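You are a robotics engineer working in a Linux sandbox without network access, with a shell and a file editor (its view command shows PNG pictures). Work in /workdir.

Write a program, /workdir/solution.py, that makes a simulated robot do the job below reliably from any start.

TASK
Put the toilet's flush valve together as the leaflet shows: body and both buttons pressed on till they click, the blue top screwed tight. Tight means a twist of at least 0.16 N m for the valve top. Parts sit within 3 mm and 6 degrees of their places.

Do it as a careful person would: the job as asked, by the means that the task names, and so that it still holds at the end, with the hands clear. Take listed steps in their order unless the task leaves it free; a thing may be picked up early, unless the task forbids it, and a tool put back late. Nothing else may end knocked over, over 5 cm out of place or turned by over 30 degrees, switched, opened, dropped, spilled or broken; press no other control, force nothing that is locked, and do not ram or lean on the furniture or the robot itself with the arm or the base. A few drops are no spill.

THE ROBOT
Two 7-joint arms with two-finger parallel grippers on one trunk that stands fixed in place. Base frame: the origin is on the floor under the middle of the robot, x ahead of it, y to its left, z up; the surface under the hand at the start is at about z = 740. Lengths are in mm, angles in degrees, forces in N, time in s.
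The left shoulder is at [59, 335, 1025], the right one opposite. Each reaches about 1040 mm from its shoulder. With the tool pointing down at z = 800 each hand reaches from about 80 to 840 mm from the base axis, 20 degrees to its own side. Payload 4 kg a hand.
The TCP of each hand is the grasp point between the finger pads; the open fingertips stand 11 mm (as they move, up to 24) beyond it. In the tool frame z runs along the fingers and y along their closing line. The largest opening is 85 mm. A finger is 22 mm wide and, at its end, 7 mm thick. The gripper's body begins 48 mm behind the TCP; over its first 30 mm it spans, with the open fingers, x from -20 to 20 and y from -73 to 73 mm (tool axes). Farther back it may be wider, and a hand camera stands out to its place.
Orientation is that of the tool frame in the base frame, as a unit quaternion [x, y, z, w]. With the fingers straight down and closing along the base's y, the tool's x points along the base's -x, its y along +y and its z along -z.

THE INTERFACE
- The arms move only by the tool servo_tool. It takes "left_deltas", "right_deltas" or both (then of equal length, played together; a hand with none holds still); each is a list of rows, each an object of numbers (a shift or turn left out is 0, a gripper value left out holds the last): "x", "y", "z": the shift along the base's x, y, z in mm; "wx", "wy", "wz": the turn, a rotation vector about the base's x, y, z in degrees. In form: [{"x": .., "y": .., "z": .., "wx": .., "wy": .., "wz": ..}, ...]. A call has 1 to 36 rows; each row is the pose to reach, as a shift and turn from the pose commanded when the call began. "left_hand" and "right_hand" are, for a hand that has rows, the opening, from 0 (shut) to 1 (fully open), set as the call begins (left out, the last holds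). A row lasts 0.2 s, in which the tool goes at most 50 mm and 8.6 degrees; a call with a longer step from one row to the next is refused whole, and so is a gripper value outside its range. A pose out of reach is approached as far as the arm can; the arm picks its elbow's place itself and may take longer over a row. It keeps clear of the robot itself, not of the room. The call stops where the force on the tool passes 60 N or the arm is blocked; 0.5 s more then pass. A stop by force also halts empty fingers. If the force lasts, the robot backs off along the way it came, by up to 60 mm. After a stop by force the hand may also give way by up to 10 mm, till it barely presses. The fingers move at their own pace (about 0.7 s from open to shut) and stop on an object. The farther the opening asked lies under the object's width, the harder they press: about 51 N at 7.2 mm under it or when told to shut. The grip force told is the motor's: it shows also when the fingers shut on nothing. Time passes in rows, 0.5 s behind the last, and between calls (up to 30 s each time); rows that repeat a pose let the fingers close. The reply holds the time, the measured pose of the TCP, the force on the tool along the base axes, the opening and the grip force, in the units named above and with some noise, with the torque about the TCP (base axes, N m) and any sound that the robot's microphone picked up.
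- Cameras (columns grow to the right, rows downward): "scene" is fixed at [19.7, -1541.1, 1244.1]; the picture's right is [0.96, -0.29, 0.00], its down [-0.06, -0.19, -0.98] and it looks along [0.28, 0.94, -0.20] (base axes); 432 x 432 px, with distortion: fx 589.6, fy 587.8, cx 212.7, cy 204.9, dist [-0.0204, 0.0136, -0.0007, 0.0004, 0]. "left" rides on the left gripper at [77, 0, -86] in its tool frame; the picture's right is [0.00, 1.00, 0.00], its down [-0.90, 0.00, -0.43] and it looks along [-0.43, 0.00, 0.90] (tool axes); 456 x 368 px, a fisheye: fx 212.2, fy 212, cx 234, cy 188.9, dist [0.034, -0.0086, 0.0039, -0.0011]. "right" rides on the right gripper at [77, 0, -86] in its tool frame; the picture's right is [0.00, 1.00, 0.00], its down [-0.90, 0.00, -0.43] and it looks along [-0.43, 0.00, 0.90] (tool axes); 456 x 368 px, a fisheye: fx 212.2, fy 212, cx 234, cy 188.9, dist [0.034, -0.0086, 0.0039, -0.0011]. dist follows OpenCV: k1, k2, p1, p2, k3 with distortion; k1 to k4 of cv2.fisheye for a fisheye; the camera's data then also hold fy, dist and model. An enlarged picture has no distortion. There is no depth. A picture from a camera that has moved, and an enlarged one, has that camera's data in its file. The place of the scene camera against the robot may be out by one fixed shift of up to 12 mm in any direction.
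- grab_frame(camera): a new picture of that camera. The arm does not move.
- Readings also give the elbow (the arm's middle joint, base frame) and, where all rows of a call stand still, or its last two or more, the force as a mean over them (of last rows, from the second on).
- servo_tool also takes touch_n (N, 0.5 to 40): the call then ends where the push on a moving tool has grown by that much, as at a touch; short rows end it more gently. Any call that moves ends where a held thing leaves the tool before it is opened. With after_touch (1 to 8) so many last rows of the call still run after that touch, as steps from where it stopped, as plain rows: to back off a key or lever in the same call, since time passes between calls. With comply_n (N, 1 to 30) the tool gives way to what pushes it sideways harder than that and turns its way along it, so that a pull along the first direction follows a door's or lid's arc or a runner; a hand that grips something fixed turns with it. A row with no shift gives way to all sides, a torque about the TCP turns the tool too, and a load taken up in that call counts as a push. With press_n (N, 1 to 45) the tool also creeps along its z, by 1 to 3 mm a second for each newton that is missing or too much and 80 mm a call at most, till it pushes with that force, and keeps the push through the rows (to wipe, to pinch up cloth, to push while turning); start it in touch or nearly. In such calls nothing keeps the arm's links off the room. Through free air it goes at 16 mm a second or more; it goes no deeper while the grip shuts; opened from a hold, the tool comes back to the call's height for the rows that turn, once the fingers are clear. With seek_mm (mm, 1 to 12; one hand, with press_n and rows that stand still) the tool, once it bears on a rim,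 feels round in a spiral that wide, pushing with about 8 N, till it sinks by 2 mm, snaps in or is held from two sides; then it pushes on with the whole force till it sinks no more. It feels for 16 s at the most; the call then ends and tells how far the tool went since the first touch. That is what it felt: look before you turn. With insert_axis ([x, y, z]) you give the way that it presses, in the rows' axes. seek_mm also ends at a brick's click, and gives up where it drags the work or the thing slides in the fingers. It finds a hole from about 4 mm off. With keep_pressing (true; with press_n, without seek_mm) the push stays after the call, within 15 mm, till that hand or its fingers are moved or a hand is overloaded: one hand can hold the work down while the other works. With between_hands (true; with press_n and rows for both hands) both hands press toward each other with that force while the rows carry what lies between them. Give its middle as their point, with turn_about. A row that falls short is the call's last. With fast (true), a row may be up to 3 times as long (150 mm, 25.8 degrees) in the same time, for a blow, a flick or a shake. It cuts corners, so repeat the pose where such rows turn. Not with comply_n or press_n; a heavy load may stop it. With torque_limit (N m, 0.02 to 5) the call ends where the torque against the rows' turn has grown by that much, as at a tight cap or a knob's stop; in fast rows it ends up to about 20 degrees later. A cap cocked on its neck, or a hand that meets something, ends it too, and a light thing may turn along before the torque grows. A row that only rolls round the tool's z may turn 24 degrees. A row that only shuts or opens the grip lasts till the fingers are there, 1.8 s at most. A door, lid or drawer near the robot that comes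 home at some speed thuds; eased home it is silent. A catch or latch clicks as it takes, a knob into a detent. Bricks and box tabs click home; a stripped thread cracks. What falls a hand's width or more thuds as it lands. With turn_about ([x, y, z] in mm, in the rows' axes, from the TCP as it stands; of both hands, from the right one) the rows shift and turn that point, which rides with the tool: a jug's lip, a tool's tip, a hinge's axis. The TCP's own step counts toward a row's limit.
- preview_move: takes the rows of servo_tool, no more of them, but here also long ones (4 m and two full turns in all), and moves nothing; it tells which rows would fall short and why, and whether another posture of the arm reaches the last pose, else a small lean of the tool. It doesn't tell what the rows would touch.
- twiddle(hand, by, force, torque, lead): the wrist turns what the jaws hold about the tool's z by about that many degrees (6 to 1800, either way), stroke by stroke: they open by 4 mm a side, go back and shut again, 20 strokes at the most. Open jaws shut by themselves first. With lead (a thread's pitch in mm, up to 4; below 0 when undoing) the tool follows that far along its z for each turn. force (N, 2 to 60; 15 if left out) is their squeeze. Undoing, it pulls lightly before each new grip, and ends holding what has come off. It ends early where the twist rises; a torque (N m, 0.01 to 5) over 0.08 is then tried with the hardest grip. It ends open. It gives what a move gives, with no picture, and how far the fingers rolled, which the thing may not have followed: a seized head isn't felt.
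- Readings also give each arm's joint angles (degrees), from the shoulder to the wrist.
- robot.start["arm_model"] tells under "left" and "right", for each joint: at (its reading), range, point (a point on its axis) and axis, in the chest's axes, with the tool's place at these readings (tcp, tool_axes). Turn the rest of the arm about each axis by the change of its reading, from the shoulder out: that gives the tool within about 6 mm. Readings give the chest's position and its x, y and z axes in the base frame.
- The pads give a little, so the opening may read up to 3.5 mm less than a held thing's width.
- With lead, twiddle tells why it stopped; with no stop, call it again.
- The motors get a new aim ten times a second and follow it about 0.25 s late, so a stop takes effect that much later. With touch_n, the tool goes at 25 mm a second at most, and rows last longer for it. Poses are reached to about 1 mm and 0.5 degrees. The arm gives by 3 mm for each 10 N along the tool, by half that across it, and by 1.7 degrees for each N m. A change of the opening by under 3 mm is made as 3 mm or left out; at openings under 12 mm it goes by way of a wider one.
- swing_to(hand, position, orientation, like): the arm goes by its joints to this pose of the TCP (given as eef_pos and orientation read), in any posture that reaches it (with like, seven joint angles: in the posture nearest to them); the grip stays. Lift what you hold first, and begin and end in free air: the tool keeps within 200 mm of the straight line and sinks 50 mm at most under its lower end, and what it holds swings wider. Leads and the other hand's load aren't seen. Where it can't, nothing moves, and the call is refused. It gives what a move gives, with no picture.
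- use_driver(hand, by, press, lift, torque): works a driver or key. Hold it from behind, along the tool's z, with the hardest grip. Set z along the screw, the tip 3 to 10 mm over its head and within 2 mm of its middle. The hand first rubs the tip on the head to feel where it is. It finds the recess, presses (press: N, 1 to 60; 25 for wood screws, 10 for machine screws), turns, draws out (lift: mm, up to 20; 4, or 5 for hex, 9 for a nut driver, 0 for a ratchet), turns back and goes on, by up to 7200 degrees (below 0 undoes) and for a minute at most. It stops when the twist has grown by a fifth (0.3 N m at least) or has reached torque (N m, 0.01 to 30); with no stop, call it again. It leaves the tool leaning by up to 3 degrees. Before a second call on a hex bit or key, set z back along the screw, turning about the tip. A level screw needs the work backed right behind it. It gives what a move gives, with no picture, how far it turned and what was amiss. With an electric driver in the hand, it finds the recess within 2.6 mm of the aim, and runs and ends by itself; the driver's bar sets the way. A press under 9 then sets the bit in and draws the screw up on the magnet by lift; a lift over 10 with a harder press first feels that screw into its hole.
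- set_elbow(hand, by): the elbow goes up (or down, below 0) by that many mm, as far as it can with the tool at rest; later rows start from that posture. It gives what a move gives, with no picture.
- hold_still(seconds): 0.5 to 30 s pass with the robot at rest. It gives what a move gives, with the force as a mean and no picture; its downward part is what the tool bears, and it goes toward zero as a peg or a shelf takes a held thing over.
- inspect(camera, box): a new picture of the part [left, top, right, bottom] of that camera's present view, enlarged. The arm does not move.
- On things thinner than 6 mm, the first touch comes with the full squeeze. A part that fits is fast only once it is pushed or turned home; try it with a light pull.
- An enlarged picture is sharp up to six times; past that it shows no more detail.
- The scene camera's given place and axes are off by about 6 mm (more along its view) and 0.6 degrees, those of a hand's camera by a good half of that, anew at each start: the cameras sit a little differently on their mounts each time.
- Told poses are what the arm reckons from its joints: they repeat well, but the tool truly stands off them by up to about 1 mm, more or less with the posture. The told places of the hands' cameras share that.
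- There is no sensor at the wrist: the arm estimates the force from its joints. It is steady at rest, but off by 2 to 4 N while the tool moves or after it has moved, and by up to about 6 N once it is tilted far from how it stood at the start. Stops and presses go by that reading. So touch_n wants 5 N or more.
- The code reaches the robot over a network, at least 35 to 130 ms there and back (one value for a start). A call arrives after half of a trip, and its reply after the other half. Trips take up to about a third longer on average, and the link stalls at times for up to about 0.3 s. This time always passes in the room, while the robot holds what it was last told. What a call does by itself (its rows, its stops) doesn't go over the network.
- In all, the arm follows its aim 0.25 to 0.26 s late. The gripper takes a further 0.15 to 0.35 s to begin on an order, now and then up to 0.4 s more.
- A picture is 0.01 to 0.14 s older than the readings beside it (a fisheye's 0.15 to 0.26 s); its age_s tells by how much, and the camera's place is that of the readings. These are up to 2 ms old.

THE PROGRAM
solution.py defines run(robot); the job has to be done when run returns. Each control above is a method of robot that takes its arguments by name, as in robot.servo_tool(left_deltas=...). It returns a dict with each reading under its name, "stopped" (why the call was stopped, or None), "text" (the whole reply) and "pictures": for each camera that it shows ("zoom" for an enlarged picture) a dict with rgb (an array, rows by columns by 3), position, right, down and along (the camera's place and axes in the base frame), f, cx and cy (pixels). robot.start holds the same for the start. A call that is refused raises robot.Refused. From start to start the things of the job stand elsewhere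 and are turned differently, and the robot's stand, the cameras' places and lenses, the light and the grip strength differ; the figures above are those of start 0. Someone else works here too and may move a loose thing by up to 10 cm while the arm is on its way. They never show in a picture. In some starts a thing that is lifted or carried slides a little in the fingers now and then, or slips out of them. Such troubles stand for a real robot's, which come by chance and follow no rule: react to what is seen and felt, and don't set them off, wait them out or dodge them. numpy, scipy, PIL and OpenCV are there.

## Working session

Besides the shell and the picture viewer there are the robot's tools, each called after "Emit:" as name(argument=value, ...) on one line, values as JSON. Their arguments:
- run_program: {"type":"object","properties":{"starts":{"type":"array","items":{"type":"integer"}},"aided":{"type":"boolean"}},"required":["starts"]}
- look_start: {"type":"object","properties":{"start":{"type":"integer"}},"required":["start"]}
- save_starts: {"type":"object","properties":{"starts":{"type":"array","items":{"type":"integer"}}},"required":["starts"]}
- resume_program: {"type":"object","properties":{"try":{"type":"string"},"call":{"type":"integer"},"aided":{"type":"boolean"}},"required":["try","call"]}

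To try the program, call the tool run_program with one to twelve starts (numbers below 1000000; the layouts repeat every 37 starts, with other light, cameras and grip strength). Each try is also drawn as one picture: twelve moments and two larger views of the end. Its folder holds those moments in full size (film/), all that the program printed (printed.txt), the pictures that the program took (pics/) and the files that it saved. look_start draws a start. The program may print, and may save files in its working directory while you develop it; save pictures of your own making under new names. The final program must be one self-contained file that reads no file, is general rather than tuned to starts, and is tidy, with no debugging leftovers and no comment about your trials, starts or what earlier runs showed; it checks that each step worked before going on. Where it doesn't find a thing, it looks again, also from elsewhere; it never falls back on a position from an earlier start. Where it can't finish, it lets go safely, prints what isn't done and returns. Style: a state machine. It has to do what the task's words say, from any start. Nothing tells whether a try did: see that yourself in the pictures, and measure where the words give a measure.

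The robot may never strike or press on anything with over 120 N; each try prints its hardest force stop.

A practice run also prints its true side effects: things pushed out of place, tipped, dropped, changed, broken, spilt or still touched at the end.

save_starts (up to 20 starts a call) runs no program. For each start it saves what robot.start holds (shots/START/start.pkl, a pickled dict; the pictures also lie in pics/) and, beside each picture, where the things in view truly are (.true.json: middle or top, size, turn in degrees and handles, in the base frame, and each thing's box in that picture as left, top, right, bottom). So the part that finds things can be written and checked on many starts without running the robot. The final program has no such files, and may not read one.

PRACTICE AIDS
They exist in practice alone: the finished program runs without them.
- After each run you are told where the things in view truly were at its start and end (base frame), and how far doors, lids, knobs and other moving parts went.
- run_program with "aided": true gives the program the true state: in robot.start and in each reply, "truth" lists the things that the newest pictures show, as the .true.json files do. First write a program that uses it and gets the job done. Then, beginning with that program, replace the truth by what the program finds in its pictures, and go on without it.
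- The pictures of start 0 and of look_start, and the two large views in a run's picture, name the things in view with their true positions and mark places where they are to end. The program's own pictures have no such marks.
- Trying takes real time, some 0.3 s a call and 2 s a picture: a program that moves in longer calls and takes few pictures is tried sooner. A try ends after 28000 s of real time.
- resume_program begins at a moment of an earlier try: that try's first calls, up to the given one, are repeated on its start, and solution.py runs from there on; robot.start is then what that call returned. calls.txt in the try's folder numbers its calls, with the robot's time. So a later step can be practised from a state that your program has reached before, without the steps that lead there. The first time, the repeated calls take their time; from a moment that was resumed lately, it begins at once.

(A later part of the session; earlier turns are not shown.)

```bash
cd /workdir && wc -l src/*.py && sed -n '120,$p' runs/016_start0/log.txt | cut -c1-220
```

```text
  161 src/a_base.py
  133 src/b_shapes.py
   47 src/c_hand.py
  309 src/d_vision.py
  222 src/e_arm.py
  235 src/f_scene.py
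  122 src/g_finding.py
  516 src/h_job.py
 1745 total
  #55 upright body 0.21 [439.0,37.0,820.0] err [-1.7,-0.5,0.6] tilt 1.0/0
  #56 upright body 0.44 [441.0,35.0,820.0] err [0.4,-2.1,0.7] tilt 0.9/0
    servo_tool l and): the force on the tool changed by as much as w [442.0,33.4,895.6] F [-2.0,-4.0,2.0] op 42.0 0.1
    servo_tool l  heard: snap [441.8,33.8,894.6] F [-1.0,-1.0,30.0] op 41.2 8.6
    servo_tool l and): the held thing left the tool; the commanded p [441.4,34.3,930.8] F [2.0,-2.0,-2.0] op 42.0 0.1
  !! the left hand was stopped
RECOVER body t=268 cpu=32 
CHECK body t=270 cpu=32 
  #57 upright outlet 0.73 [441.0,40.0,784.0] err [2.0,1.5,-0.4] tilt 0.8/0
  #58 upright body 0.53 [440.0,39.0,820.0] err [1.4,0.9,1.9] tilt 0.6/0
CHOOSE top t=272 cpu=32 
PICK top t=272 cpu=33 left lean 0 h 12 d 8
  #59 loose top 0.69 [326.0,56.0,758.0] err [0.1,0.3,0.7] tilt 0.2/0
    servo_tool l  [325.9,56.0,771.4] F [-1.0,-2.0,0.0] op 58.3 49.9
INSERT top t=284 cpu=33 
  #60 upright body 0.31 [440.0,39.0,818.0] err [0.8,1.2,-0.2] tilt 0.6/0
  #61 upright body 0.49 [440.0,39.0,818.0] err [1.2,1.0,0.4] tilt 0.9/0
  #62 load top 0.54 [440.0,39.0,895.0] err [0.2,0.4,0.2] tilt 0.2/0
    servo_tool l and): the force on the tool changed by as much as w [440.2,38.9,893.1] F [-1.0,-1.0,0.0] op 58.3 50.5
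CHECK top t=294 cpu=34 
  #63 upright body 0.33 [440.0,38.0,818.0] err [0.3,-1.0,-0.2] tilt 0.9/0
  #64 upright body 0.43 [436.0,51.0,818.0] err [-4.4,12.3,0.1] tilt 0.4/0
  #65 upright top 0.18 [440.0,44.0,888.0] err [-0.2,4.9,9.1] tilt 3.1/0
CHOOSE top t=294 cpu=34 
SEARCH top t=294 cpu=34 
  #66 loose top 0.20 [541.0,92.0,755.0] err [100.5,52.9,-124.2] tilt 0.2/0
  #67 loose top 0.22 [519.0,57.0,771.0] err [77.2,18.0,-108.5] tilt 27.8/0
  #68 loose top 0.29 [492.0,54.0,763.0] err [51.0,14.2,-116.2] tilt 12.9/0
  #69 loose top 0.26 [475.0,43.0,777.0] err [37.5,8.6,-106.6] tilt 90.7/0
  #70 loose top 0.29 [384.0,45.0,775.0] err [-52.4,7.1,-105.6] tilt 38.8/0
  #71 loose top 0.52 [516.0,89.0,778.0] err [73.7,45.5,-106.2] tilt 88.5/0
CHOOSE top t=322 cpu=38 
PICK top t=322 cpu=41 right lean -75 h 12 d 8
  #72 loose top 0.02 [516.0,72.0,777.0] err [78.9,28.4,-106.7] tilt 90.0/0
  !! it is not where it was
RECOVER top t=331 cpu=42 
CHOOSE top t=333 cpu=42 
SEARCH top t=333 cpu=42 
  #73 loose top 0.34 [397.0,29.0,758.0] err [-43.4,-10.5,-120.8] tilt 1.8/0
  #74 loose top 0.36 [358.0,57.0,755.0] err [-82.4,17.6,-124.2] tilt 0.2/0
  #75 loose top 0.21 [373.0,33.0,771.0] err [-67.4,-3.7,-108.3] tilt 31.6/0
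CHOOSE top t=340 cpu=44 
PICK top t=340 cpu=44 left lean -20 h 12 d 5
  #76 loose top 0.03 [376.0,49.0,778.0] err [-66.5,14.8,-106.1] tilt 90.7/0
  !! it is not where it was
RECOVER top t=348 cpu=45 
CHOOSE top t=351 cpu=45 
SEARCH top t=351 cpu=45 
  #77 loose top 0.20 [530.0,46.0,772.0] err [86.8,7.1,-108.0] tilt 33.3/0
  #78 loose top 0.18 [558.0,78.0,759.0] err [119.1,39.2,-120.1] tilt 18.9/0
  #79 loose top 0.16 [555.0,55.0,765.0] err [117.1,14.9,-114.3] tilt 31.5/0
  #80 loose top 0.33 [550.0,117.0,776.0] err [108.3,82.5,-108.4] tilt 90.3/0
  #81 loose top 0.17 [609.0,126.0,770.0] err [171.2,82.4,-114.2] tilt 89.9/0
  #82 loose top 0.26 [529.0,30.0,777.0] err [89.6,-14.0,-107.0] tilt 90.2/0
  #83 loose top 0.28 [545.0,54.0,769.0] err [103.1,14.0,-110.6] tilt 24.7/0
  #84 loose top 0.36 [502.0,53.0,771.0] err [64.9,14.2,-108.3] tilt 31.8/0
CHOOSE top t=358 cpu=51 
PICK top t=358 cpu=51 left lean 0 h 12 d 8
    servo_tool l hand): the force on the tool passed its limit at 69 [541.8,50.8,875.7] F [1.0,-2.0,3.0] op 75.1 0.0
  !! the left arm was stopped on its way
RECOVER top t=368 cpu=51 
CHOOSE top t=370 cpu=51 
PICK top t=370 cpu=52 left lean 20 h 12 d 8
  !! the left arm was stopped on its way
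RECOVER top t=375 cpu=52 
CHOOSE top t=377 cpu=52 
PICK top t=377 cpu=52 left lean 20 h 12 d 8
    servo_tool l and): the force on the tool passed its limit at 63  [533.2,49.7,873.6] F [-0.0,2.0,15.0] op 75.6 0.0
  !! the left arm was stopped on its way
RECOVER top t=380 cpu=52 
CHOOSE top t=382 cpu=52 
PICK top t=382 cpu=53 left lean 0 h 12 d 8
    servo_tool l  heard: thud [531.2,57.6,815.7] F [1.0,-1.0,-2.0] op 76.3 0.2
  !! the left arm was stopped on its way
RECOVER top t=390 cpu=53 
CHOOSE top t=393 cpu=53 
PICK top t=393 cpu=53 left lean 0 h 12 d 5
  #85 loose top 0.01 [503.0,68.0,777.0] err [27.4,84.8,0.3] tilt 90.0/95
  !! it is not where it was
RECOVER top t=397 cpu=53 
CHOOSE top t=400 cpu=53 
SEARCH top t=400 cpu=53 
  #86 loose top 0.38 [479.0,-12.0,778.0] err [-1.5,5.2,1.6] tilt 86.6/95
  #87 loose top 0.33 [478.0,-13.0,776.0] err [-3.4,4.6,-0.3] tilt 86.9/95
  #88 loose top 0.28 [488.0,-11.0,778.0] err [6.8,7.0,1.2] tilt 89.7/95
  #89 loose top 0.20 [482.0,-20.0,778.0] err [0.5,-2.8,1.2] tilt 90.1/95
CHOOSE top t=402 cpu=56 
PICK top t=402 cpu=64 left lean -75 h 12 d 8
  #90 loose top 0.33 [477.0,-14.0,776.0] err [-2.9,3.5,-1.3] tilt 89.9/95
  !! it lies otherwise than it seemed
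RECOVER top t=415 cpu=64 
CHOOSE top t=418 cpu=64 
PICK top t=418 cpu=64 right lean 90 h 12 d 8
  #91 loose top 0.24 [481.0,-18.0,780.0] err [1.2,-0.4,3.0] tilt 89.6/95
  !! it is not where it was
RECOVER top t=427 cpu=65 
CHOOSE top t=430 cpu=65 
SEARCH top t=430 cpu=65 
  #92 loose top 0.18 [481.0,-23.0,776.0] err [-0.7,-5.8,-1.5] tilt 91.0/95
  #93 loose top 0.16 [483.0,-33.0,775.0] err [2.1,-15.1,-2.0] tilt 87.8/95
  #94 loose top 0.09 [513.0,-126.0,777.0] err [35.6,-118.1,0.1] tilt 88.0/95
  #95 loose top 0.20 [483.0,-23.0,777.0] err [2.0,-5.2,-0.2] tilt 88.5/95
  #96 loose top 0.17 [487.0,-29.0,760.0] err [7.8,-16.4,-11.8] tilt 0.3/95
  #97 loose top 0.15 [507.0,-49.0,778.0] err [23.4,-36.8,1.3] tilt 91.1/95
  #98 loose top 0.09 [509.0,-110.0,776.0] err [28.1,-92.3,-1.1] tilt 89.4/95
  #99 loose top 0.16 [485.0,-31.0,771.0] err [6.0,-20.5,-1.9] tilt 31.3/95
  #100 loose top 0.31 [479.0,-16.0,779.0] err [-2.0,1.2,1.6] tilt 90.4/95
  #101 loose top 0.34 [479.0,-18.0,779.0] err [2.3,-9.2,1.6] tilt 90.1/95
  #102 loose top 0.10 [485.0,-98.0,778.0] err [11.1,-84.0,0.4] tilt 91.3/95
  #103 loose top 0.35 [479.0,-17.0,778.0] err [2.3,-8.4,1.1] tilt 91.5/95
CHOOSE top t=441 cpu=73 
PICK top t=441 cpu=73 right lean -60 h 12 d 8
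  #104 loose top 0.25 [479.0,-16.0,777.0] err [1.9,-8.1,-0.3] tilt 91.4/95
    servo_tool r  [482.1,-24.2,786.5] F [-1.0,-0.0,1.0] op 58.3 50.2
INSERT top t=457 cpu=73 
  #105 upright body 0.05 [438.0,51.0,819.0] err [7.0,-1.2,-139.7] tilt 0.5/176
  #106 upright body 0.17 [559.0,62.0,818.0] err [127.4,10.4,-139.9] tilt 1.9/176
  !! the valve is not in sight
RECOVER top t=461 cpu=74 
INSERT top t=464 cpu=74 
  #107 upright body 0.06 [438.0,49.0,819.0] err [5.8,-3.2,-138.9] tilt 1.0/176
  #108 upright body 0.20 [568.0,-67.0,817.0] err [136.2,-118.7,-140.6] tilt 0.3/176
  !! the valve is not in sight
FINISH top t=465 cpu=74 
    servo_tool r hand): the force on the tool changed by as much as  [428.7,58.4,779.3] F [0.0,-2.0,-1.0] op 58.3 49.5
    servo_tool r  heard: thud [386.6,100.2,813.8] F [-0.0,-1.0,-0.0] op 70.8 0.0
end t 483.0
```

```bash
cd /workdir && cat src/h_job.py
```

```text
# --------------------------------------------------------------------------------------------------------- job

@dataclass(frozen=True)
class Part:
    """How a part is gripped and where it belongs.

    The fingers read width on it and are sent deeper by squeeze. Set down with a tilt of slack, it rights itself.
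    Its seat is a height on the axis of its base; it rests proud of the seat until it is pressed or screwed on.
    """
    shape: Shape
    width: float
    squeeze: float
    heights: tuple
    depths: tuple
    slack: float
    base: Shape = None
    seat: float = 0.0
    proud: float = 0.0

    def grips(self, solid):
        leans = [lean for lean in (0, 20, 45, 60, 75, 90, 120, 135, 150) if abs(lean - solid.tilt) < 58]
        return [Grip(self.width, min(self.width + spare, FULL_OPENING), height, depth, sign * lean,
                     0.5 * (lean / 45) ** 2 + 0.7 * (lean > 0) + 0.3 * (sign * lean > 0) + 0.4 * (spare < 15)
                     + 0.6 * self.heights.index(height) + 0.5 * self.depths.index(depth))
                for lean, spare, height, depth in product(leans, (18, 10), self.heights, self.depths)
                for sign in ((1, -1) if lean else (1,))]


PARTS = [Part(OUTLET, 50.4, 8, (26,), (8,), 10),
         Part(WASHER, 43.5, 4, (5,), (4.5, 3.5), 60, OUTLET, 30),
         Part(TUBE, 19.6, 8, (66, 45), (14, 9, 5), 10, OUTLET, 36),
         Part(FLOAT, 43.9, 4, (24, 17), (12, 7), 24, TUBE, 4),
         Part(BODY, 57.0, 8, (82, 62), (14, 9), 10, OUTLET, 16, 1.5),
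         Part(TOP, 58.0, 8, (12,), (8, 5), 45, BODY, 96.5, 9.2),
         Part(SMALL_BUTTON, 17.8, 8, (11, 8.5, 4), (7, 4), 24, SMALL_STEM, 0, 1.5),
         Part(LARGE_BUTTON, 25.9, 8, (11, 8.5, 4), (7, 4), 30, LARGE_STEM, 0, 1.5)]
SEARCH_ORDER = (FLOAT, WASHER, TOP, OUTLET, BODY, TUBE, LARGE_BUTTON, SMALL_BUTTON)
STEMS = (LARGE_STEM, SMALL_STEM)
HOLD_GRIPS = [Grip(57.0, 80, 54, 11.5, 86), Grip(57.0, 80, 51, 11.5, 86, 0.3)]
TWIST_GRIP = Grip(58.0, 73, 12, 8)
THREAD_LEAD, TIGHT_TORQUE = 3.0, 0.4
MAX_SETBACKS = 12


class State(Enum):
    SURVEY = "surveying the table"
    CHOOSE = "choosing a grip"
    SEARCH = "searching"
    PICK = "picking up"
    INSERT = "inserting"
    SET_DOWN = "setting down"
    CHECK = "checking"
    PRESS = "pressing"
    HOLD = "holding the valve"
    TIGHTEN = "tightening"
    RECOVER = "recovering"
    FINISH = "finishing"


@dataclass(frozen=True, eq=False)
class Plan:
    """An arm's path to the standoff from a thing, and the grip and pose with which it goes on from there."""
    arm: Arm
    path: list
    shape: Shape
    grip: Grip
    pose: Pose


class Job:
    """The state machine. Each state is the method of that name: it returns the next state or raises a Setback."""

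    def __init__(self, robot):
        self.robot, self.arms = robot, [Arm(robot, "left"), Arm(robot, "right")]
        self.arm, self.holder = self.arms[0], None
        self.scene, self.plan = None, None
        self.todo, self.valve = list(PARTS), set()
        self.setbacks, self.troubled = Counter(), None
        self.tried, self.false_spots, self.last_seen = [], [], {}
        self.clicks_before, self.carries = 0, 0

    def run(self):
        state = State.SURVEY
        while state is not State.FINISH:
            try:
                state = getattr(self, state.name.lower())()
            except (Setback, self.robot.Refused) as trouble:
                print(f"{self.part.shape.name}, {state.value}: {trouble}")
                self.setbacks[self.part] += 4 if state is State.SEARCH else 1
                self.troubled = self.troubled if state is State.RECOVER else state
                state = State.RECOVER if self.setbacks[self.part] < MAX_SETBACKS else State.FINISH
        self.finish()

    @property
    def part(self):
        return self.todo[0]

    @property
    def things(self):
        return self.scene.things

    @property
    def clicked(self):
        return sum(arm.snaps for arm in self.arms) > self.clicks_before

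    # ---- states

    def survey(self):
        """Finds the board and the leaflet, then looks for the parts on each half of the board."""
        pictures = [arm.look() for arm in self.arms]
        clarity, board = find_plate(pictures, board_border(), Pose(np.array([550, 0, BOARD_Z]), np.eye(3)),
                                    [300, 300, 64], np.array([18, 18, 4.0]))
        if clarity < LIKELY:
            for arm in self.arms:
                arm.travel(arm.aim.line(Pose(arm.aim.point + [0, 0, 25], turn(UP, 20 * arm.side) @ arm.aim.frame)))
            raise Setback("the board is not in view")
        _, leaflet = find_plate(pictures, drawing_borders(), Pose(board.world([220, -130, -8]), board.frame),
                                [90, 160, 21], np.array([8, 8, 3.0]))
        self.scene = scene = Scene([arm.chain.shoulder for arm in self.arms], board, leaflet)
        pictures = []
        for arm in self.arms:
            centre = board.world([0, 165 * arm.side, 0])
            self.view(centre, 340, [arm])
            pictures.append(arm.look())
            arm.gain = white_balance(pictures[-1], scene.board)
            _, scene.board = find_plate(pictures, board_border(), scene.board, [12, 12, 3], np.array([4, 4, 1.0]))
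            self.scan(centre, SEARCH_ORDER)
        _, scene.leaflet = find_plate(pictures, drawing_borders(), leaflet, [24, 24, 6], np.array([6, 6, 2.0]))
        return State.CHOOSE

    def choose(self):
        """Plans how to take the next part: straight to its seat if possible, or else to a better spot first."""
        if len(self.valve) == 1 and not self.scene.handy(self.things[OUTLET].foot):
            self.todo, self.valve = list(PARTS), set()
        shape = self.part.shape
        solid = self.things.get(shape)
        if self.part.base in STEMS and self.part.base not in self.things:
            return State.CHECK
        if solid is None:
            return State.SEARCH
        if shape is OUTLET and solid.tilt < 5 and self.scene.handy(solid.foot):
            return self.advance()
        for goals in (self.seat_goals(), self.spare_goals(solid.middle)):
            self.plan = goals and self.plan_reach(shape, self.part.grips(solid), self.stances(),
                                                  lambda stance: self.can_deliver(stance, goals))
            if self.plan:
                return State.PICK
        self.forget(shape)
        raise Setback("no arm can take it")

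    def search(self):
        """Looks for the part from place after place, beginning where it was last."""
        shape, board = self.part.shape, self.scene.board
        last = self.last_seen.get(shape, board.point) * LEVEL + BOARD_Z * UP
        places = board.world(lattice([110, 320, 0], [110, 160, 1]))
        for centre in [last, *sorted(places, key=lambda place: length(place - last))]:
            self.view(centre, 300)
            self.scan(centre, [shape])
            if shape in self.things:
                return State.CHOOSE
        raise Setback("it is nowhere to be seen")

    def pick(self):
        part = self.part
        arm = self.reach(self.plan)
        solid = self.forget(part.shape)
        arm.grip(part.width - part.squeeze)
        if not arm.pinching or arm.opening > part.width + 3:
            self.release(arm, solid)
            raise Setback("the fingers did not close on it")
        arm.held, self.carries = arm.aim.take(solid), 0
        lifted = self.scene.lift(self.stance(arm))
        arm.step(lifted.pose if lifted else arm.aim.shifted(24 * UP))
        if not arm.pinching:
            raise Setback("it slipped out of the fingers")
        return State.INSERT

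    def insert(self):
        """Carries the part to the valve, looks where its seat is and lowers it there."""
        arm, part = self.arm, self.part
        self.carries += 1
        way = self.carries <= 4 and self.scene.delivery(self.stance(arm), self.seat_goals())
        if not way:
            return State.SET_DOWN
        self.go(arm, way[0])
        if self.locate(part.base) > 15:
            raise Setback("the valve has moved")
        self.lower(self.seat_goals()[0])
        self.valve.add(part.shape)
        self.troubled = None
        return State.CHECK

    def set_down(self):
        """Sets the part on a free spot, from where it can be gripped anew."""
        arm, shape = self.arm, self.part.shape
        load = arm.pose.place(arm.held)
        way = self.scene.delivery(self.stance(arm), self.spare_goals(load.middle))
        if not way:
            self.put_down_here(arm)
            raise Setback("there is no way to a free spot")
        self.go(arm, way[0])
        self.lower(way[1])
        self.setbacks[self.part] += 1
        self.observe(shape, 20)
        return State.CHOOSE if self.setbacks[self.part] < MAX_SETBACKS else State.FINISH

    def check(self):
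        """Looks whether the part is on its seat; after a setback, from a fresh viewpoint."""
        part, shape = self.part, self.part.shape
        if self.troubled:
            self.view(self.things[OUTLET].foot * LEVEL + self.valve_height() * UP, 200)
        self.locate(part.base)
        if shape in self.things and shape not in self.valve:
            return State.CHOOSE
        expected = Solid(shape, self.seat_goals()[0].spot, UP)
        seen = find_upright(self.arm.zoom(expected.middle, shape.size + 20), expected, 5,
                            self.scene.neighbours(shape, expected.middle), rise=4 + part.proud / 2)
        offset = seen.foot - expected.foot
        if seen.score < LIKELY or length(offset * LEVEL) > 4.5 or not -part.proud - 5 < offset[2] < 5 or seen.tilt > 7:
            self.valve.discard(shape)
            self.forget(shape)
            if seen.score > SURE:
                self.things[shape] = seen
            self.setbacks[part] += 1
            return State.CHOOSE
        self.things[shape] = expected.moved(offset * LEVEL + min(offset[2] + 2, 0) * UP * (shape is TOP))
        self.valve.add(shape)
        if shape is TOP:
            return State.HOLD
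        return State.PRESS if part.proud and not self.clicked else self.advance()

    def press(self):
        """Pushes on the part with the fingertips, harder and harder, until it clicks."""
        shape = self.part.shape
        opening = 42 if shape is BODY else 0
        arm = self.reach(self.plan_reach(shape, [Grip(opening, opening, shape.height, -5)], self.stances()))
        start = arm.aim
        harder = arm.feel(start.backed(-13))
        while harder and not self.clicked and length(arm.aim.point - start.point) < 30:
            harder = arm.push(2.0, start.point)
        arm.step(standoff(start, self.things[shape]))
        if not self.clicked:
            raise Setback("it did not click")
        self.locate(shape)
        return self.advance()

    def hold(self):
        """One hand takes the valve's body from the side, so that the other can turn the top."""
        arm = self.reach(self.plan_reach(BODY, HOLD_GRIPS, self.stances(), self.plan_twist))
        self.holder = arm
        arm.grip(HOLD_GRIPS[0].width - 8)
        if not arm.pinching:
            raise Setback("the fingers did not close on the body")
        return State.TIGHTEN

    def tighten(self):
        """Screws the top down until the twist rises, and checks that it has sunk to its seat."""
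        arm = self.reach(self.plan_twist(self.holder.stance))
        seated = Solid(TOP, self.things[BODY].at(self.part.seat), UP)
        arm.grip(TWIST_GRIP.width - 3)
        arm.feel(arm.aim.backed(-4), 5)
        tight = arm.screw(1500, THREAD_LEAD, TIGHT_TORQUE)
        proud = arm.pose.point[2] - TWIST_GRIP.pose(seated, arm.pose.frame[:, 1]).point[2]
        arm.step(standoff(arm.aim, self.things[TOP]))
        if not tight or proud > 3:
            raise Setback("the twist did not rise at its seat")
        holder, self.holder = self.holder, None
        self.release(holder, self.things[BODY])
        self.park(holder)
        return self.advance()

    def recover(self):
        """Takes stock of the hands after a setback, frees them and tells where to go on."""
        for arm in self.arms:
            arm.pause()
            if arm.held is not None and not arm.pinching:
                self.last_seen[arm.held.shape], arm.held = arm.pose.point, None
            elif arm.held is None and (arm.pinching or arm is self.holder):
                self.release(arm)
        self.holder = None
        if self.arm.held is not None:
            return State.INSERT
        if self.troubled is State.SURVEY:
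            return State.SURVEY
        at_valve = self.troubled in (State.INSERT, State.CHECK, State.PRESS, State.HOLD, State.TIGHTEN)
        return State.CHECK if at_valve and self.part.base else State.CHOOSE

    def finish(self):
        """Lets go of everything, takes the hands away and tells what is not done."""
        for arm in sorted(self.arms, key=lambda arm: arm.pose.point[2], reverse=True) if self.scene else ():
            try:
                if arm.held is not None:
                    self.put_down_here(arm)
                elif arm.pinching:
                    self.release(arm)
                self.park(arm)
            except (Setback, self.robot.Refused) as trouble:
                print(f"{State.FINISH.value}: {trouble}")
        left = ", ".join(part.shape.name for part in self.todo)
        print(f"Not done: {left}." if left else "The valve is assembled.")

    def advance(self):
        """Notes the part as being on its seat and goes on to the next."""
        part = self.todo.pop(0)
        height = self.things[part.base].foot[2] + part.seat if part.base else BOARD_Z
        self.things[part.shape] = Solid(part.shape, self.things[part.shape].foot * LEVEL + height * UP, UP)
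        self.valve.add(part.shape)
        self.tried, self.troubled, self.clicks_before = [], None, sum(arm.snaps for arm in self.arms)
        return State.CHOOSE if self.todo else State.FINISH

    # ---- looking

    def view(self, target, distance, arms=None):
        """Brings the camera of the handier arm over a target."""
        for arm in arms or sorted(self.arms, key=lambda arm: length(target - arm.chain.shoulder)
                                  - 80 * (arm is self.arm)):
            if path := self.scene.vantage(self.stance(arm), target, distance):
                self.go(arm, path)
                return arm.calibrate()
        raise Setback("no arm can look there")

    def scan(self, centre, shapes):
        """Looks more closely at the likeliest spots in view for each shape, and keeps the best matches."""
        scene, overview = self.scene, self.arm.zoom(centre, 0.63 * length(self.arm.pose.world(CAMERA_AT) - centre))
        ground = scene.board.world(lattice([220, 440, 0], [4, 4, 1]) + [36, 0, 0])
        weights = (scene.off_leaflet(ground) > 0) * (1 - 0.6 * ramp(scene.off_board(ground), 50, 120))
        for shape in shapes:
            spots = ground + min(shape.height / 2, 20) * UP
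            known = [solid for key, solid in self.things.items() if key in self.valve or solid.score > SURE]
            scores = weights * likelihood(overview, shape, spots, known)
            scores *= scores > (0.5 if shape.size > 20 else 0.1)
            for spot in (spot for key, spot in self.false_spots if key is shape):
                scores[length((spots - spot) * LEVEL) < shape.size] /= 2
            for spot in spots[peaks(scores, spots, 4, 1.2 * shape.size)]:
                best = self.things[shape].score if shape in self.things else LIKELY
                if best > SURE:
                    break
                solid = find_loose(self.arm, scene, shape, spot, 0.8 * shape.size + 6)
                if solid.score > best:
                    self.things[shape] = solid
                else:
                    self.false_spots.append((shape, spot))

    def observe(self, shape, reach):
        """Looks again at a loose part and tells how far it is from where it was thought to be."""
        known = self.forget(shape)
        seen = find_loose(self.arm, self.scene, shape, known.middle, reach, [known])
        if seen.score < (FAINT if length(seen.middle - known.middle) < 5 else LIKELY):
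            raise Setback("it is not where it was")
        self.things[shape] = seen
        return length(seen.middle - known.middle) + angle(seen.axis, known.axis)

    def locate(self, shape):
        """Finds the valve by one of its parts and tells how far it has moved."""
        arm, known = self.arm, self.things[TOP if shape in STEMS else shape]
        load = [arm.pose.place(arm.held)] if arm.held is not None else []
        others = [self.things[key] for key in self.valve if key is not known.shape]
        for reach in (6, 120):
            picture = arm.zoom(known.middle, known.shape.size + reach + 6)
            seen = find_upright(picture, known, reach, others + load)
            if seen.score > LIKELY:
                break
        else:
            raise Setback("the valve is not in sight")
        shift = (seen.foot - known.foot) * LEVEL
        self.things.update({key: self.things[key].moved(shift) for key in self.valve})
        if shape in STEMS and LARGE_BUTTON not in self.valve:
            buttons = [self.things[key] for key in self.valve & {SMALL_BUTTON}]
            stems = find_stems(picture, self.things[TOP], load + buttons)
            if stems[0].score < LIKELY:
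                raise Setback("the stems are not in sight")
            self.things.update(zip(STEMS, stems))
            self.valve.update(STEMS)
        return length(shift)

    def forget(self, shape):
        """Takes a thing out of the scene, keeping its place as the one to search first."""
        solid = self.things.pop(shape, None)
        if solid is not None:
            self.last_seen[shape] = solid.middle
        return solid

    # ---- planning

    def partner(self, arm):
        return self.arms[arm is self.arms[0]]

    def stance(self, arm):
        """An arm's stance beside the other one, which will be parked unless it holds the valve."""
        other = self.partner(arm)
        return replace(arm.stance, other=other.stance if other is self.holder else other.parked)

    def stances(self):
        return [self.stance(arm) for arm in self.arms]

    def valve_height(self):
        return max(self.things[key].at(key.height)[2] for key in self.valve)

    def seat_goals(self):
        part = self.part
        if part.base is None:
            return []
        spot = self.things[part.base].foot + (part.seat + part.proud) * UP
        return [Goal(spot, self.valve_height() + TRAVEL_ROOM + 2 - spot[2],
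                     self.things[TOP if part.base in STEMS else part.base])]

    def spare_goals(self, near):
        part = self.part
        slacks = {0: 0.0, part.slack / 2: 0.3, part.slack: 0.6, 90: 3.0}
        return [Goal(spot, 25, None, slack, cost + slacks[slack]) for slack in slacks
                for cost, spot in self.scene.free_spots(part.shape, near, 20 if part.shape is OUTLET else 250)]

    def can_deliver(self, stance, goals):
        """Whether the part, gripped in this stance, can be lifted and brought to one of the goals."""
        shape = self.part.shape
        solid = self.things.pop(shape)
        lifted = self.scene.lift(replace(stance, held=stance.pose.take(solid)))
        way = lifted and self.scene.delivery(lifted, goals)
        self.things[shape] = solid
        return way

    def plan_reach(self, shape, grips, stances, allows=bool):
        """The easiest way to a grip on a thing whose stance allows what is to follow; grips that failed come last."""
        options = []
        for stance in stances:
            grasps = [(cost + 2 * sum(pose.gap(tried) < 70 for tried in self.tried), stance, grip, pose)
                      for cost, grip, pose in self.scene.grasps(stance, shape, grips)]
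            options += cheapest([(grasp[0], (grasp[0], grasp[1:])) for grasp in grasps], 14)
        for stance, grip, pose in cheapest(options, len(options)):
            way = self.scene.route(replace(stance, opening=grip.opening), standoff(pose, self.things[shape]))
            there = way and self.scene.follow(way[1], way[1].pose.line(pose), 0.3)
            if there and allows(replace(there, opening=grip.width)):
                return Plan(stance.arm, way[0], shape, grip, pose)
        return None

    def plan_twist(self, holding):
        return self.plan_reach(TOP, [TWIST_GRIP], [replace(self.partner(holding.arm).parked, other=holding)])

    # ---- moving

    def park(self, arm):
        """Takes an arm aside, or well up on the way there, and swings it into its usual posture if need be."""
        parked, stance = arm.parked, replace(arm.stance, other=self.partner(arm).stance)
        if arm.aim.gap(parked.pose) > 10:
            high = arm.aim.shifted(max(1010 - arm.aim.point[2], 0) * UP)
            ways = (self.scene.route(stance, pose) for pose in [*high.line(parked.pose)[::-1], high])
            way = next(filter(None, ways), None)
            if way is None:
                raise Setback(f"the {arm.name} arm has no way aside")
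            arm.travel(way[0])
        if arm.aim.gap(parked.pose) > 10 or abs(arm.joints - parked.joints).max() > 30:
            arm.swing(parked)

    def go(self, arm, path):
        if self.partner(arm) is not self.holder:
            self.park(self.partner(arm))
        self.arm = arm
        arm.travel(path)

    def reach(self, plan):
        """Follows a plan to its standoff, looks at the thing again and brings the open fingers round it."""
        if plan is None:
            raise Setback("no arm can get there")
        arm, shape, grip = plan.arm, plan.shape, plan.grip
        arm.grip(grip.opening)
        self.tried.append(plan.pose)
        self.go(arm, plan.path)
        moved = self.locate(shape) if shape in self.valve else self.observe(shape, 12)
        pose = grip.pose(self.things[shape], plan.pose.frame[:, 1])
        if moved > 15 or self.scene.grip_room(arm.stance, shape, grip, [pose])[0] < -0.3:
            raise Setback("it lies otherwise than it seemed")
        arm.step(standoff(pose, self.things[shape]).backed(-15))
        if arm.feel(pose) and arm.feel(pose) and length(arm.pose.point - pose.point) > 2:
            arm.step(standoff(pose, self.things[shape]))
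            raise Setback("the fingers met something")
        return arm

    def lower(self, goal):
        """Looks how the load sits in the fingers, lowers it onto a goal, lets go and backs off."""
        arm, side = self.arm, self.arm.aim.frame[:, 1]
        arm.step(goal.over(goal.pose(arm.held, side)))
        arm.held = find_load(arm)
        pose = goal.pose(arm.held, side)
        if not arm.pinching or self.scene.release_room(arm.stance, [pose])[0] < -2.5:
            raise Setback("it has shifted in the fingers")
        arm.step(goal.over(pose))
        for force in (6.5, 12):
            touched = arm.feel(pose.shifted(-8 * UP), force)
            arrived = touched and arm.pinching and arm.pose.point[2] < pose.point[2] + 3.5
            if arrived or not arm.pinching:
                break
        if not arrived:
            arm.step(goal.over(pose))
            raise Setback("it did not come to rest at its place")
        load = self.things[arm.held.shape] = pose.place(arm.held)
        self.release(arm, load, goal.target or load)

    def release(self, arm, *solids):
        """Opens the fingers and backs off from the solids."""
        arm.held = None
        arm.grip(max(arm.opening, self.part.width if solids else 0) + RELEASE)
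        arm.step(standoff(arm.aim, *solids) if solids else arm.aim.backed(70))

    def put_down_here(self, arm):
        """Lowers the load straight down until it rests on something, and lets go."""
        load = arm.pose.place(arm.held)
        arm.feel(arm.aim.shifted((TABLE_Z - 3 - load.skin[:, 2].min()) * UP))
        load = arm.pose.place(arm.held)
        self.last_seen[load.shape] = load.middle
        self.release(arm, load)


def run(robot):
    Job(robot).run()
```

```bash
cd /workdir && cat src/e_arm.py src/g_finding.py
```

```text
# --------------------------------------------------------------------------------------------------------- arm

WRIST = 309.5
STRETCH = (290.0, 718.0)
JOINT_MARGINS = np.array([[6, 6, 6, 14, 6, 6, 6], [6, 6, 6, 4, 6, 6, 6]]).T
PARK_JOINTS = np.array([-18.0, 17.0, 0.0, 82.0, 0.0, 81.0, 108.0])
CROSS = np.cross(np.eye(3)[:, None], np.eye(3)).transpose(0, 2, 1)


class Chain:
    """An arm's joints, and how the robot's controller moves them."""

    def __init__(self, model, chest):
        self.zero = np.array(model["at"])
        self.low, self.high = (np.array(model["range"]) + JOINT_MARGINS * [1, -1]).T
        self.points, self.axes = chest.world(model["point"]), unit(model["axis"]) @ chest.frame.T
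        self.tool = Pose(chest.world(model["tcp"]), chest.frame @ np.array(model["tool_axes"]).T)
        self.shoulder = self.points[1]
        self.skews = np.tensordot(self.axes, CROSS, 1)

    def place(self, joints):
        """The tool's pose, and a point and the axis of each joint."""
        turns = np.radians(joints - self.zero)[:, None, None]
        steps = np.eye(3) + np.sin(turns) * self.skews + (1 - np.cos(turns)) * self.skews @ self.skews
        frame, shift, points, axes = np.eye(3), np.zeros(3), [], []
        for point, axis, step in zip(self.points, self.axes, steps):
            points.append(frame @ point + shift)
            axes.append(frame @ axis)
            frame = frame @ step
            shift = points[-1] - frame @ point
        return Pose(frame @ self.tool.point + shift, frame @ self.tool.frame), np.array(points), np.array(axes)

    def follow(self, joints, path):
        """The joint angles at each pose of a path, or None if they come near a limit or have to race."""
        low, high, course = np.minimum(self.low, joints - 1), np.maximum(self.high, joints + 1), [joints]
        for pose in path:
            for _ in range(3):
                tool, points, axes = self.place(joints)
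                error = [*(pose.point - tool.point) / 300, *np.radians(turn_between(tool.frame, pose.frame))]
                rates = np.hstack([np.cross(axes, tool.point - points) / 300, axes])
                joints = joints + np.degrees(rates @ np.linalg.solve(rates.T @ rates + 1e-3 * np.eye(6), error))
            if (joints < low).any() or (joints > high).any() or abs(joints - course[-1]).max() > 32:
                return None
            course.append(joints)
        return course

    def links(self, joints):
        """Points along the arm from the shoulder to the hand."""
        tool, points, _ = self.place(joints)
        corners = [points[1], points[3], points[5], tool.backed(220).point]
        return np.concatenate([np.linspace(a, b, count + 1)[1:]
                               for a, b, count in zip(corners, corners[1:], (7, 6, 2))])

    def within_reach(self, pose):
        """The pose, drawn level toward the shoulder as far as is needed to reach it."""
        wrist = pose.backed(WRIST).point - self.shoulder
        reach = np.sqrt(max((STRETCH[1] - 12) ** 2 - wrist[2] ** 2, 0))
        return pose.shifted(-max(length(wrist * LEVEL) - reach, 0) * unit(wrist * LEVEL))

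    def strain(self, pose):
        """How awkward a pose is for the arm, from zero up; infinite where it is out of reach."""
        wrist = pose.backed(WRIST).point - self.shoulder
        if not STRETCH[0] < length(wrist) < STRETCH[1]:
            return np.inf
        outward = unit(unit(wrist * LEVEL) + 1.5 * (1 + pose.along[2]) * UP)
        return (ramp(length(wrist), 660, STRETCH[1]) + ramp(length(wrist), 380, STRETCH[0])
                + 1.5 * ramp(angle(pose.frame[:, 0], outward), 90, 170))


@dataclass(frozen=True, eq=False)
class Stance:
    """An arm's present or planned state, beside that of the other arm. What it holds is given in the tool's axes."""
    arm: "Arm"
    pose: Pose
    joints: np.ndarray
    opening: float
    held: Solid = None
    other: "Stance" = None

    def balls(self):
        """The hand and its load in the tool's axes: x, y, z and radius, with the room that each is to keep."""
        balls = hand_balls(round(self.opening))
        balls = np.column_stack([balls[:, :3], balls[:, 3] + balls[:, 4]])
        return balls if self.held is None else np.vstack([balls, np.pad(self.held.skin, [(0, 0), (0, 1)])])

    def sees(self, points):
        """Which points, in the tool's axes, the camera sees past the hand and its load."""
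        balls, rays = hand_balls(round(self.opening)), unit(points - CAMERA_AT)
        balls = balls[length(balls[:, :3] - CAMERA_AT) > 1.5 * balls[:, 3]]
        offsets = balls[:, :3] - CAMERA_AT
        covered = (rays @ offsets.T > np.sqrt(length(offsets) ** 2 - balls[:, 3] ** 2)).any(-1)
        return (rays @ CAMERA_ALONG > 0.77) & ~covered & ~self.held.hides(points, CAMERA_AT)


class Arm:
    """Moves one arm, works its fingers and takes its pictures."""

    def __init__(self, robot, name):
        self.robot, self.name, self.side = robot, name, 1 if name == "left" else -1
        start = robot.start
        self.chain = Chain(start["arm_model"][name],
                           Pose(np.array(start["chest position"]), np.array(start["chest axes"]).T))
        self.held, self.snaps, self.asked = None, 0, FULL_OPENING
        self.read(start)
        self.aim = self.pose
        self.parked = Stance(self, self.chain.place(PARK_JOINTS)[0], PARK_JOINTS, FULL_OPENING)
        self.lens = start["pictures"][name]
        self.mount = Pose(self.pose.local(self.lens["position"]), self.pose.frame.T @ pose_of(self.lens).frame)
        self.mount_error, self.mount_score, self.gain = np.zeros(3), 0.0, 1.0

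    def read(self, reply):
        point, orientation, force, joints, self.opening = (
            reply[f"{self.name}_{key}"] for key in ("eef_pos", "orientation", "wrist_force", "joint angles", "opening"))
        self.pose = Pose(np.array(point), Rotation.from_quat(orientation).as_matrix())
        self.force, self.joints = np.array(force), np.array(joints)
        self.snaps += any("snap" in line for line in reply["text"].splitlines() if line.startswith("heard"))
        return reply

    @property
    def stance(self):
        return Stance(self, self.aim, self.joints, self.opening, self.held)

    @property
    def pinching(self):
        """Whether something keeps the fingers from the opening asked."""
        return self.opening > self.asked + 1.4

    def rows(self, path):
        return {f"{self.name}_deltas": [
            dict(zip(("x", "y", "z", "wx", "wy", "wz"),
                     map(float, [*pose.point - self.aim.point, *turn_between(self.aim.frame, pose.frame)])))
            for pose in path]}

    def servo(self, path, **options):
        """Plays one call's poses and tells why they were stopped, if they were."""
        stopped = self.read(self.robot.servo_tool(**self.rows(path), **options))["stopped"]
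        self.aim = self.pose if stopped else path[-1]
        return stopped

    def travel(self, path):
        """Follows a path through free air."""
        path = path + path[-1:]
        for start in range(0, len(path), 20):
            stretch = path[start:start + 20]
            if "fall short" in self.robot.preview_move(**self.rows(stretch))["text"]:
                raise Setback(f"the {self.name} arm cannot follow its path")
            if self.servo(stretch) or self.pose.gap(self.aim) > 12:
                self.aim = self.pose
                raise Setback(f"the {self.name} arm was stopped on its way")
        self.settle(0.3)

    def settle(self, share):
        """Brings the reckoned aim toward the measured pose, to which it is close whenever nothing is touched."""
        turned = rotation_of(share * turn_between(self.aim.frame, self.pose.frame))
        self.aim = Pose(self.aim.point + share * (self.pose.point - self.aim.point), turned @ self.aim.frame)

    def step(self, pose):
        """A short straight move into free air, which may begin in touch with something."""
        if self.servo(self.aim.line(pose) + [pose]):
            raise Setback(f"the {self.name} hand was stopped")
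        self.settle(1.0 if self.pose.gap(pose) > 3 else 0.0)

    def feel(self, pose, force=6.5):
        """Goes slowly and straight toward a pose, and tells whether it was stopped by a touch."""
        start, way = self.aim.point, unit(pose.point - self.aim.point)
        points = np.linspace(start, pose.point, int(length(pose.point - start) / 3) + 2)[1:]
        for first in range(0, len(points), 36):
            if self.servo([Pose(point, pose.frame) for point in points[first:first + 36]], touch_n=force):
                self.aim = Pose(start + (self.pose.point - start) @ way * way, pose.frame)
                return True
        return False

    def push(self, depth, point):
        """Presses deeper along the tool, against its drift off a point, and tells whether it can press harder."""
        drift = self.pose.frame @ (self.pose.local(point) * LEVEL)
        pose = self.aim.backed(-depth).shifted(0.7 * drift)
        return not self.servo([pose, pose]) and length(self.force) < 52

    def grip(self, opening):
        self.asked = float(np.clip(opening, 0, FULL_OPENING))
        self.servo([self.aim], **{f"{self.name}_hand": self.asked / FULL_OPENING})

    def pause(self):
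        self.read(self.robot.hold_still(seconds=0.5))

    def screw(self, degrees, lead, torque):
        """Turns what lies between the fingers, and tells whether the twist rose to the torque."""
        reply = self.read(self.robot.twiddle(hand=self.name, by=degrees, lead=lead, torque=torque, force=20))
        self.aim, self.asked = self.pose, self.opening
        return "rose to the torque" in reply["text"]

    def swing(self, stance):
        self.read(self.robot.swing_to(hand=self.name, position=stance.pose.point.tolist(), like=stance.joints.tolist(),
                                      orientation=Rotation.from_matrix(stance.pose.frame).as_quat().tolist()))
        self.aim = self.pose

    def picture(self, shot):
        balls = hand_balls(round(self.opening))
        return Picture(shot, pose_of(shot).shifted(self.pose.frame @ self.mount_error),
                       np.column_stack([self.pose.world(balls[:, :3]), balls[:, 3] + 0.5]), self.gain)

    def look(self):
        return self.picture(self.robot.grab_frame(camera=self.name)["pictures"][self.name])

    def zoom(self, point, radius):
        """An enlarged picture of what lies within a radius of a point."""
        camera = Camera(self.lens, Pose(self.pose.world(self.mount.point + self.mount_error),
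                                        self.pose.frame @ self.mount.frame))
        half = np.clip(camera.focal[0] * np.arctan(radius / length(point - camera.eye)), 38, 170)
        middle = np.clip(camera.project(point), half, camera.extent - half)
        box = np.rint([*middle - half, *middle + half]).astype(int).tolist()
        return self.picture(self.robot.inspect(camera=self.name, box=box)["pictures"]["zoom"])

    def calibrate(self):
        """Measures where the camera truly sits, from where it sees the finger pads, until that is sure."""
        if self.mount_score < 0.75:
            self.grip(50)
            score, shift = find_pads(self.zoom(self.pose.world([0, 0, 5]), 45), self.pose, self.opening)
            if score > max(self.mount_score, 0.5):
                self.mount_score, self.mount_error = score, self.mount_error - shift @ self.pose.frame


# ------------------------------------------------------------------------------------------------ finding parts

REVERSIBLE = (WASHER, FLOAT)
WOOD = np.array([165.0, 135.0, 100.0])
SURE, LIKELY, FAINT = 0.48, 0.33, 0.24


def white_balance(picture, board):
    """Gains that take a camera's colour cast out, from the colour of the board."""
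    spots = board.world(lattice([120, 250, 0], [10, 10, 1]))
    gains = WOOD / (np.median(picture.rgb[picture.cells(spots)], axis=0) + 1)
    return np.clip(gains / gains.prod() ** (1 / 3), 0.88, 1.12)


def likelihood(picture, shape, spots, known):
    """For spots, how rich the picture is around them in edges and in a shape's colours, apart from known solids."""
    cells = picture.cells(spots)
    sizes = 1.7 * shape.size * picture.focal[0] / np.maximum(picture.pose.local(spots)[:, 2], 100)
    windows = np.int32(1.3 ** np.rint(np.log(sizes) / np.log(1.3))) | 1
    unknown = np.ones(picture.extent[::-1], np.uint8)
    for solid in known:
        if picture.shows(solid.skin).any():
            hull = cv2.convexHull(np.int32(picture.project(solid.skin)))
            cv2.polylines(cv2.fillConvexPoly(unknown, hull, 0), [hull], True, 0, 7)

    def share(image):
        means = {window: cv2.blur(np.float32(image) * unknown, (window, window))[cells] for window in set(windows)}
        return sum(mean * (windows == window) for window, mean in means.items())

    edges = np.mean([np.sqrt(ramp(share(gaps < 1) * windows, 0, 2.5)) for gaps in picture.edge_gaps], axis=0)
    colours = [np.sqrt(ramp(share(picture.colours[colour]), 0, 0.4)) for colour in set(shape.paint[2])]
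    return edges * (0.2 + np.prod(colours, axis=0) ** (1 / len(colours))) * picture.shows(spots) * unknown[cells]


def resting_poses(shape, spot):
    """The ways in which a shape may stand, lean or lie at a spot."""
    slender = shape.height > 2.5 * shape.radius
    tilts = (0, 24, 50, 93, 180) if slender else (0, 15, 32, 90, 160, 180)
    tilts = [tilt for tilt in tilts if tilt < 120 or shape not in REVERSIBLE]
    spacing = 15 if slender else 26
    counts = [max(1, round(360 / spacing * np.sin(np.radians(tilt)))) for tilt in tilts]
    return [Solid(shape, spot, turn(heading(360 * index / count), tilt) @ UP).set_on(spot)
            for tilt, count in zip(tilts, counts) for index in range(count)]


def soft(residuals, limit):
    """Residuals that level off, for what is likely but not certain."""
    residuals = np.atleast_1d(residuals)
    return residuals / np.sqrt(1 + residuals @ residuals / limit ** 2)


def at_rest(low, high, propped):
    """A prior for a solid that rests between two heights: likely standing or lying flat, unless it may be propped."""
    def prior(solid):
        bottom, rise = solid.skin[:, 2].min(), solid.axis[2]
        slope = -0.1 if solid.shape is TUBE else 0.0
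        lean = solid.axis[:2] / 0.006 if abs(rise) > 0.7 else [(rise - slope) / 0.02, 0]
        return np.concatenate([soft((bottom - np.clip(bottom, low, high)) / 1.0, 5),
                               soft(lean, 3.8 if propped else 5), [3.0 * (rise < -0.7)]])
    return prior


def near(expected, spread, tilt):
    """A prior for a solid near an expected one; spread is along x, y and z, tilt in degrees."""
    return lambda solid: np.concatenate([(solid.foot - expected.foot) / spread,
                                         np.degrees(solid.axis - expected.axis) / tilt])


def in_hand(tool, expected):
    """A prior for a load: centred between the pads, and likely but not certain to be as it was gripped."""
    def prior(solid):
        held = tool.take(solid)
        return np.concatenate([[held.middle[1] / 0.3, held.axis[1] / 0.008],
                               soft((held.middle - expected.middle) / 2, 3),
                               soft((held.axis - expected.axis) / 0.03, 3)])
    return prior


def best_of(solids):
    return max(solids, key=lambda solid: solid.score)


def find_loose(arm, scene, shape, spot, reach, known=()):
    """The best match for a loose part within reach of a spot, in any pose of rest or in one of the known poses."""
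    low, high, propped = scene.ground(shape, spot)
    picture = arm.zoom(spot, shape.size + reach + 4)
    prior, others = at_rest(low, high, propped), scene.neighbours(shape, spot)
    guesses = resting_poses(shape, spot * LEVEL + (low + high) / 2 * UP)
    solid = best_of([fit(picture, guesses, (reach, reach, (high - low) / 2), prior, others, tries=8),
                     *(fit(picture, [guess], (reach, reach, 0), prior, others, tries=2) for guess in known)])
    if shape in REVERSIBLE and solid.axis[2] < 0:
        return replace(solid, foot=solid.at(shape.height), axis=-solid.axis)
    return solid


def find_upright(picture, expected, reach, others, rise=0):
    """The best match for an upright solid within reach of where it is expected, and within rise of that height."""
    return fit(picture, [expected], (reach, reach, rise), near(expected, [reach, reach, rise + 0.5], rise + 0.5),
               others, tries=4)


def find_stems(picture, top, others):
    """The two stems on the valve's top, the large one first."""
    centre = top.at(TOP.height)
    guesses = [Solid(LARGE_STEM, centre + 12 * heading(yaw), UP) for yaw in range(0, 360, 15)]
    large = find_upright(picture, fit(picture, guesses, (2, 2, 0), near(guesses[0], [30, 30, 0.5], 0.5), others),
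                         2, others)
    small = Solid(SMALL_STEM, centre - 16 * unit((large.foot - centre) * LEVEL), UP)
    seen = find_upright(picture, small, 1.5, [large, *others])
    return large, seen if seen.score > SURE else small


def find_load(arm):
    """What an arm holds, in its tool's axes: as the camera shows it or, failing that, as it was gripped."""
    tool, middle = arm.pose, arm.held.middle
    turns = [turn(heading(90), degrees) for degrees in (0, 12, -12, 25, -25)]
    guesses = [tool.place(arm.held.moved(middle - turned @ middle, turned)) for turned in turns]
    picture = arm.zoom(guesses[0].middle, arm.held.shape.size + 14)
    seen = fit(picture, guesses, (8, 8, 8), in_hand(tool, arm.held))
    return tool.take(seen) if seen.score > FAINT else arm.held
```

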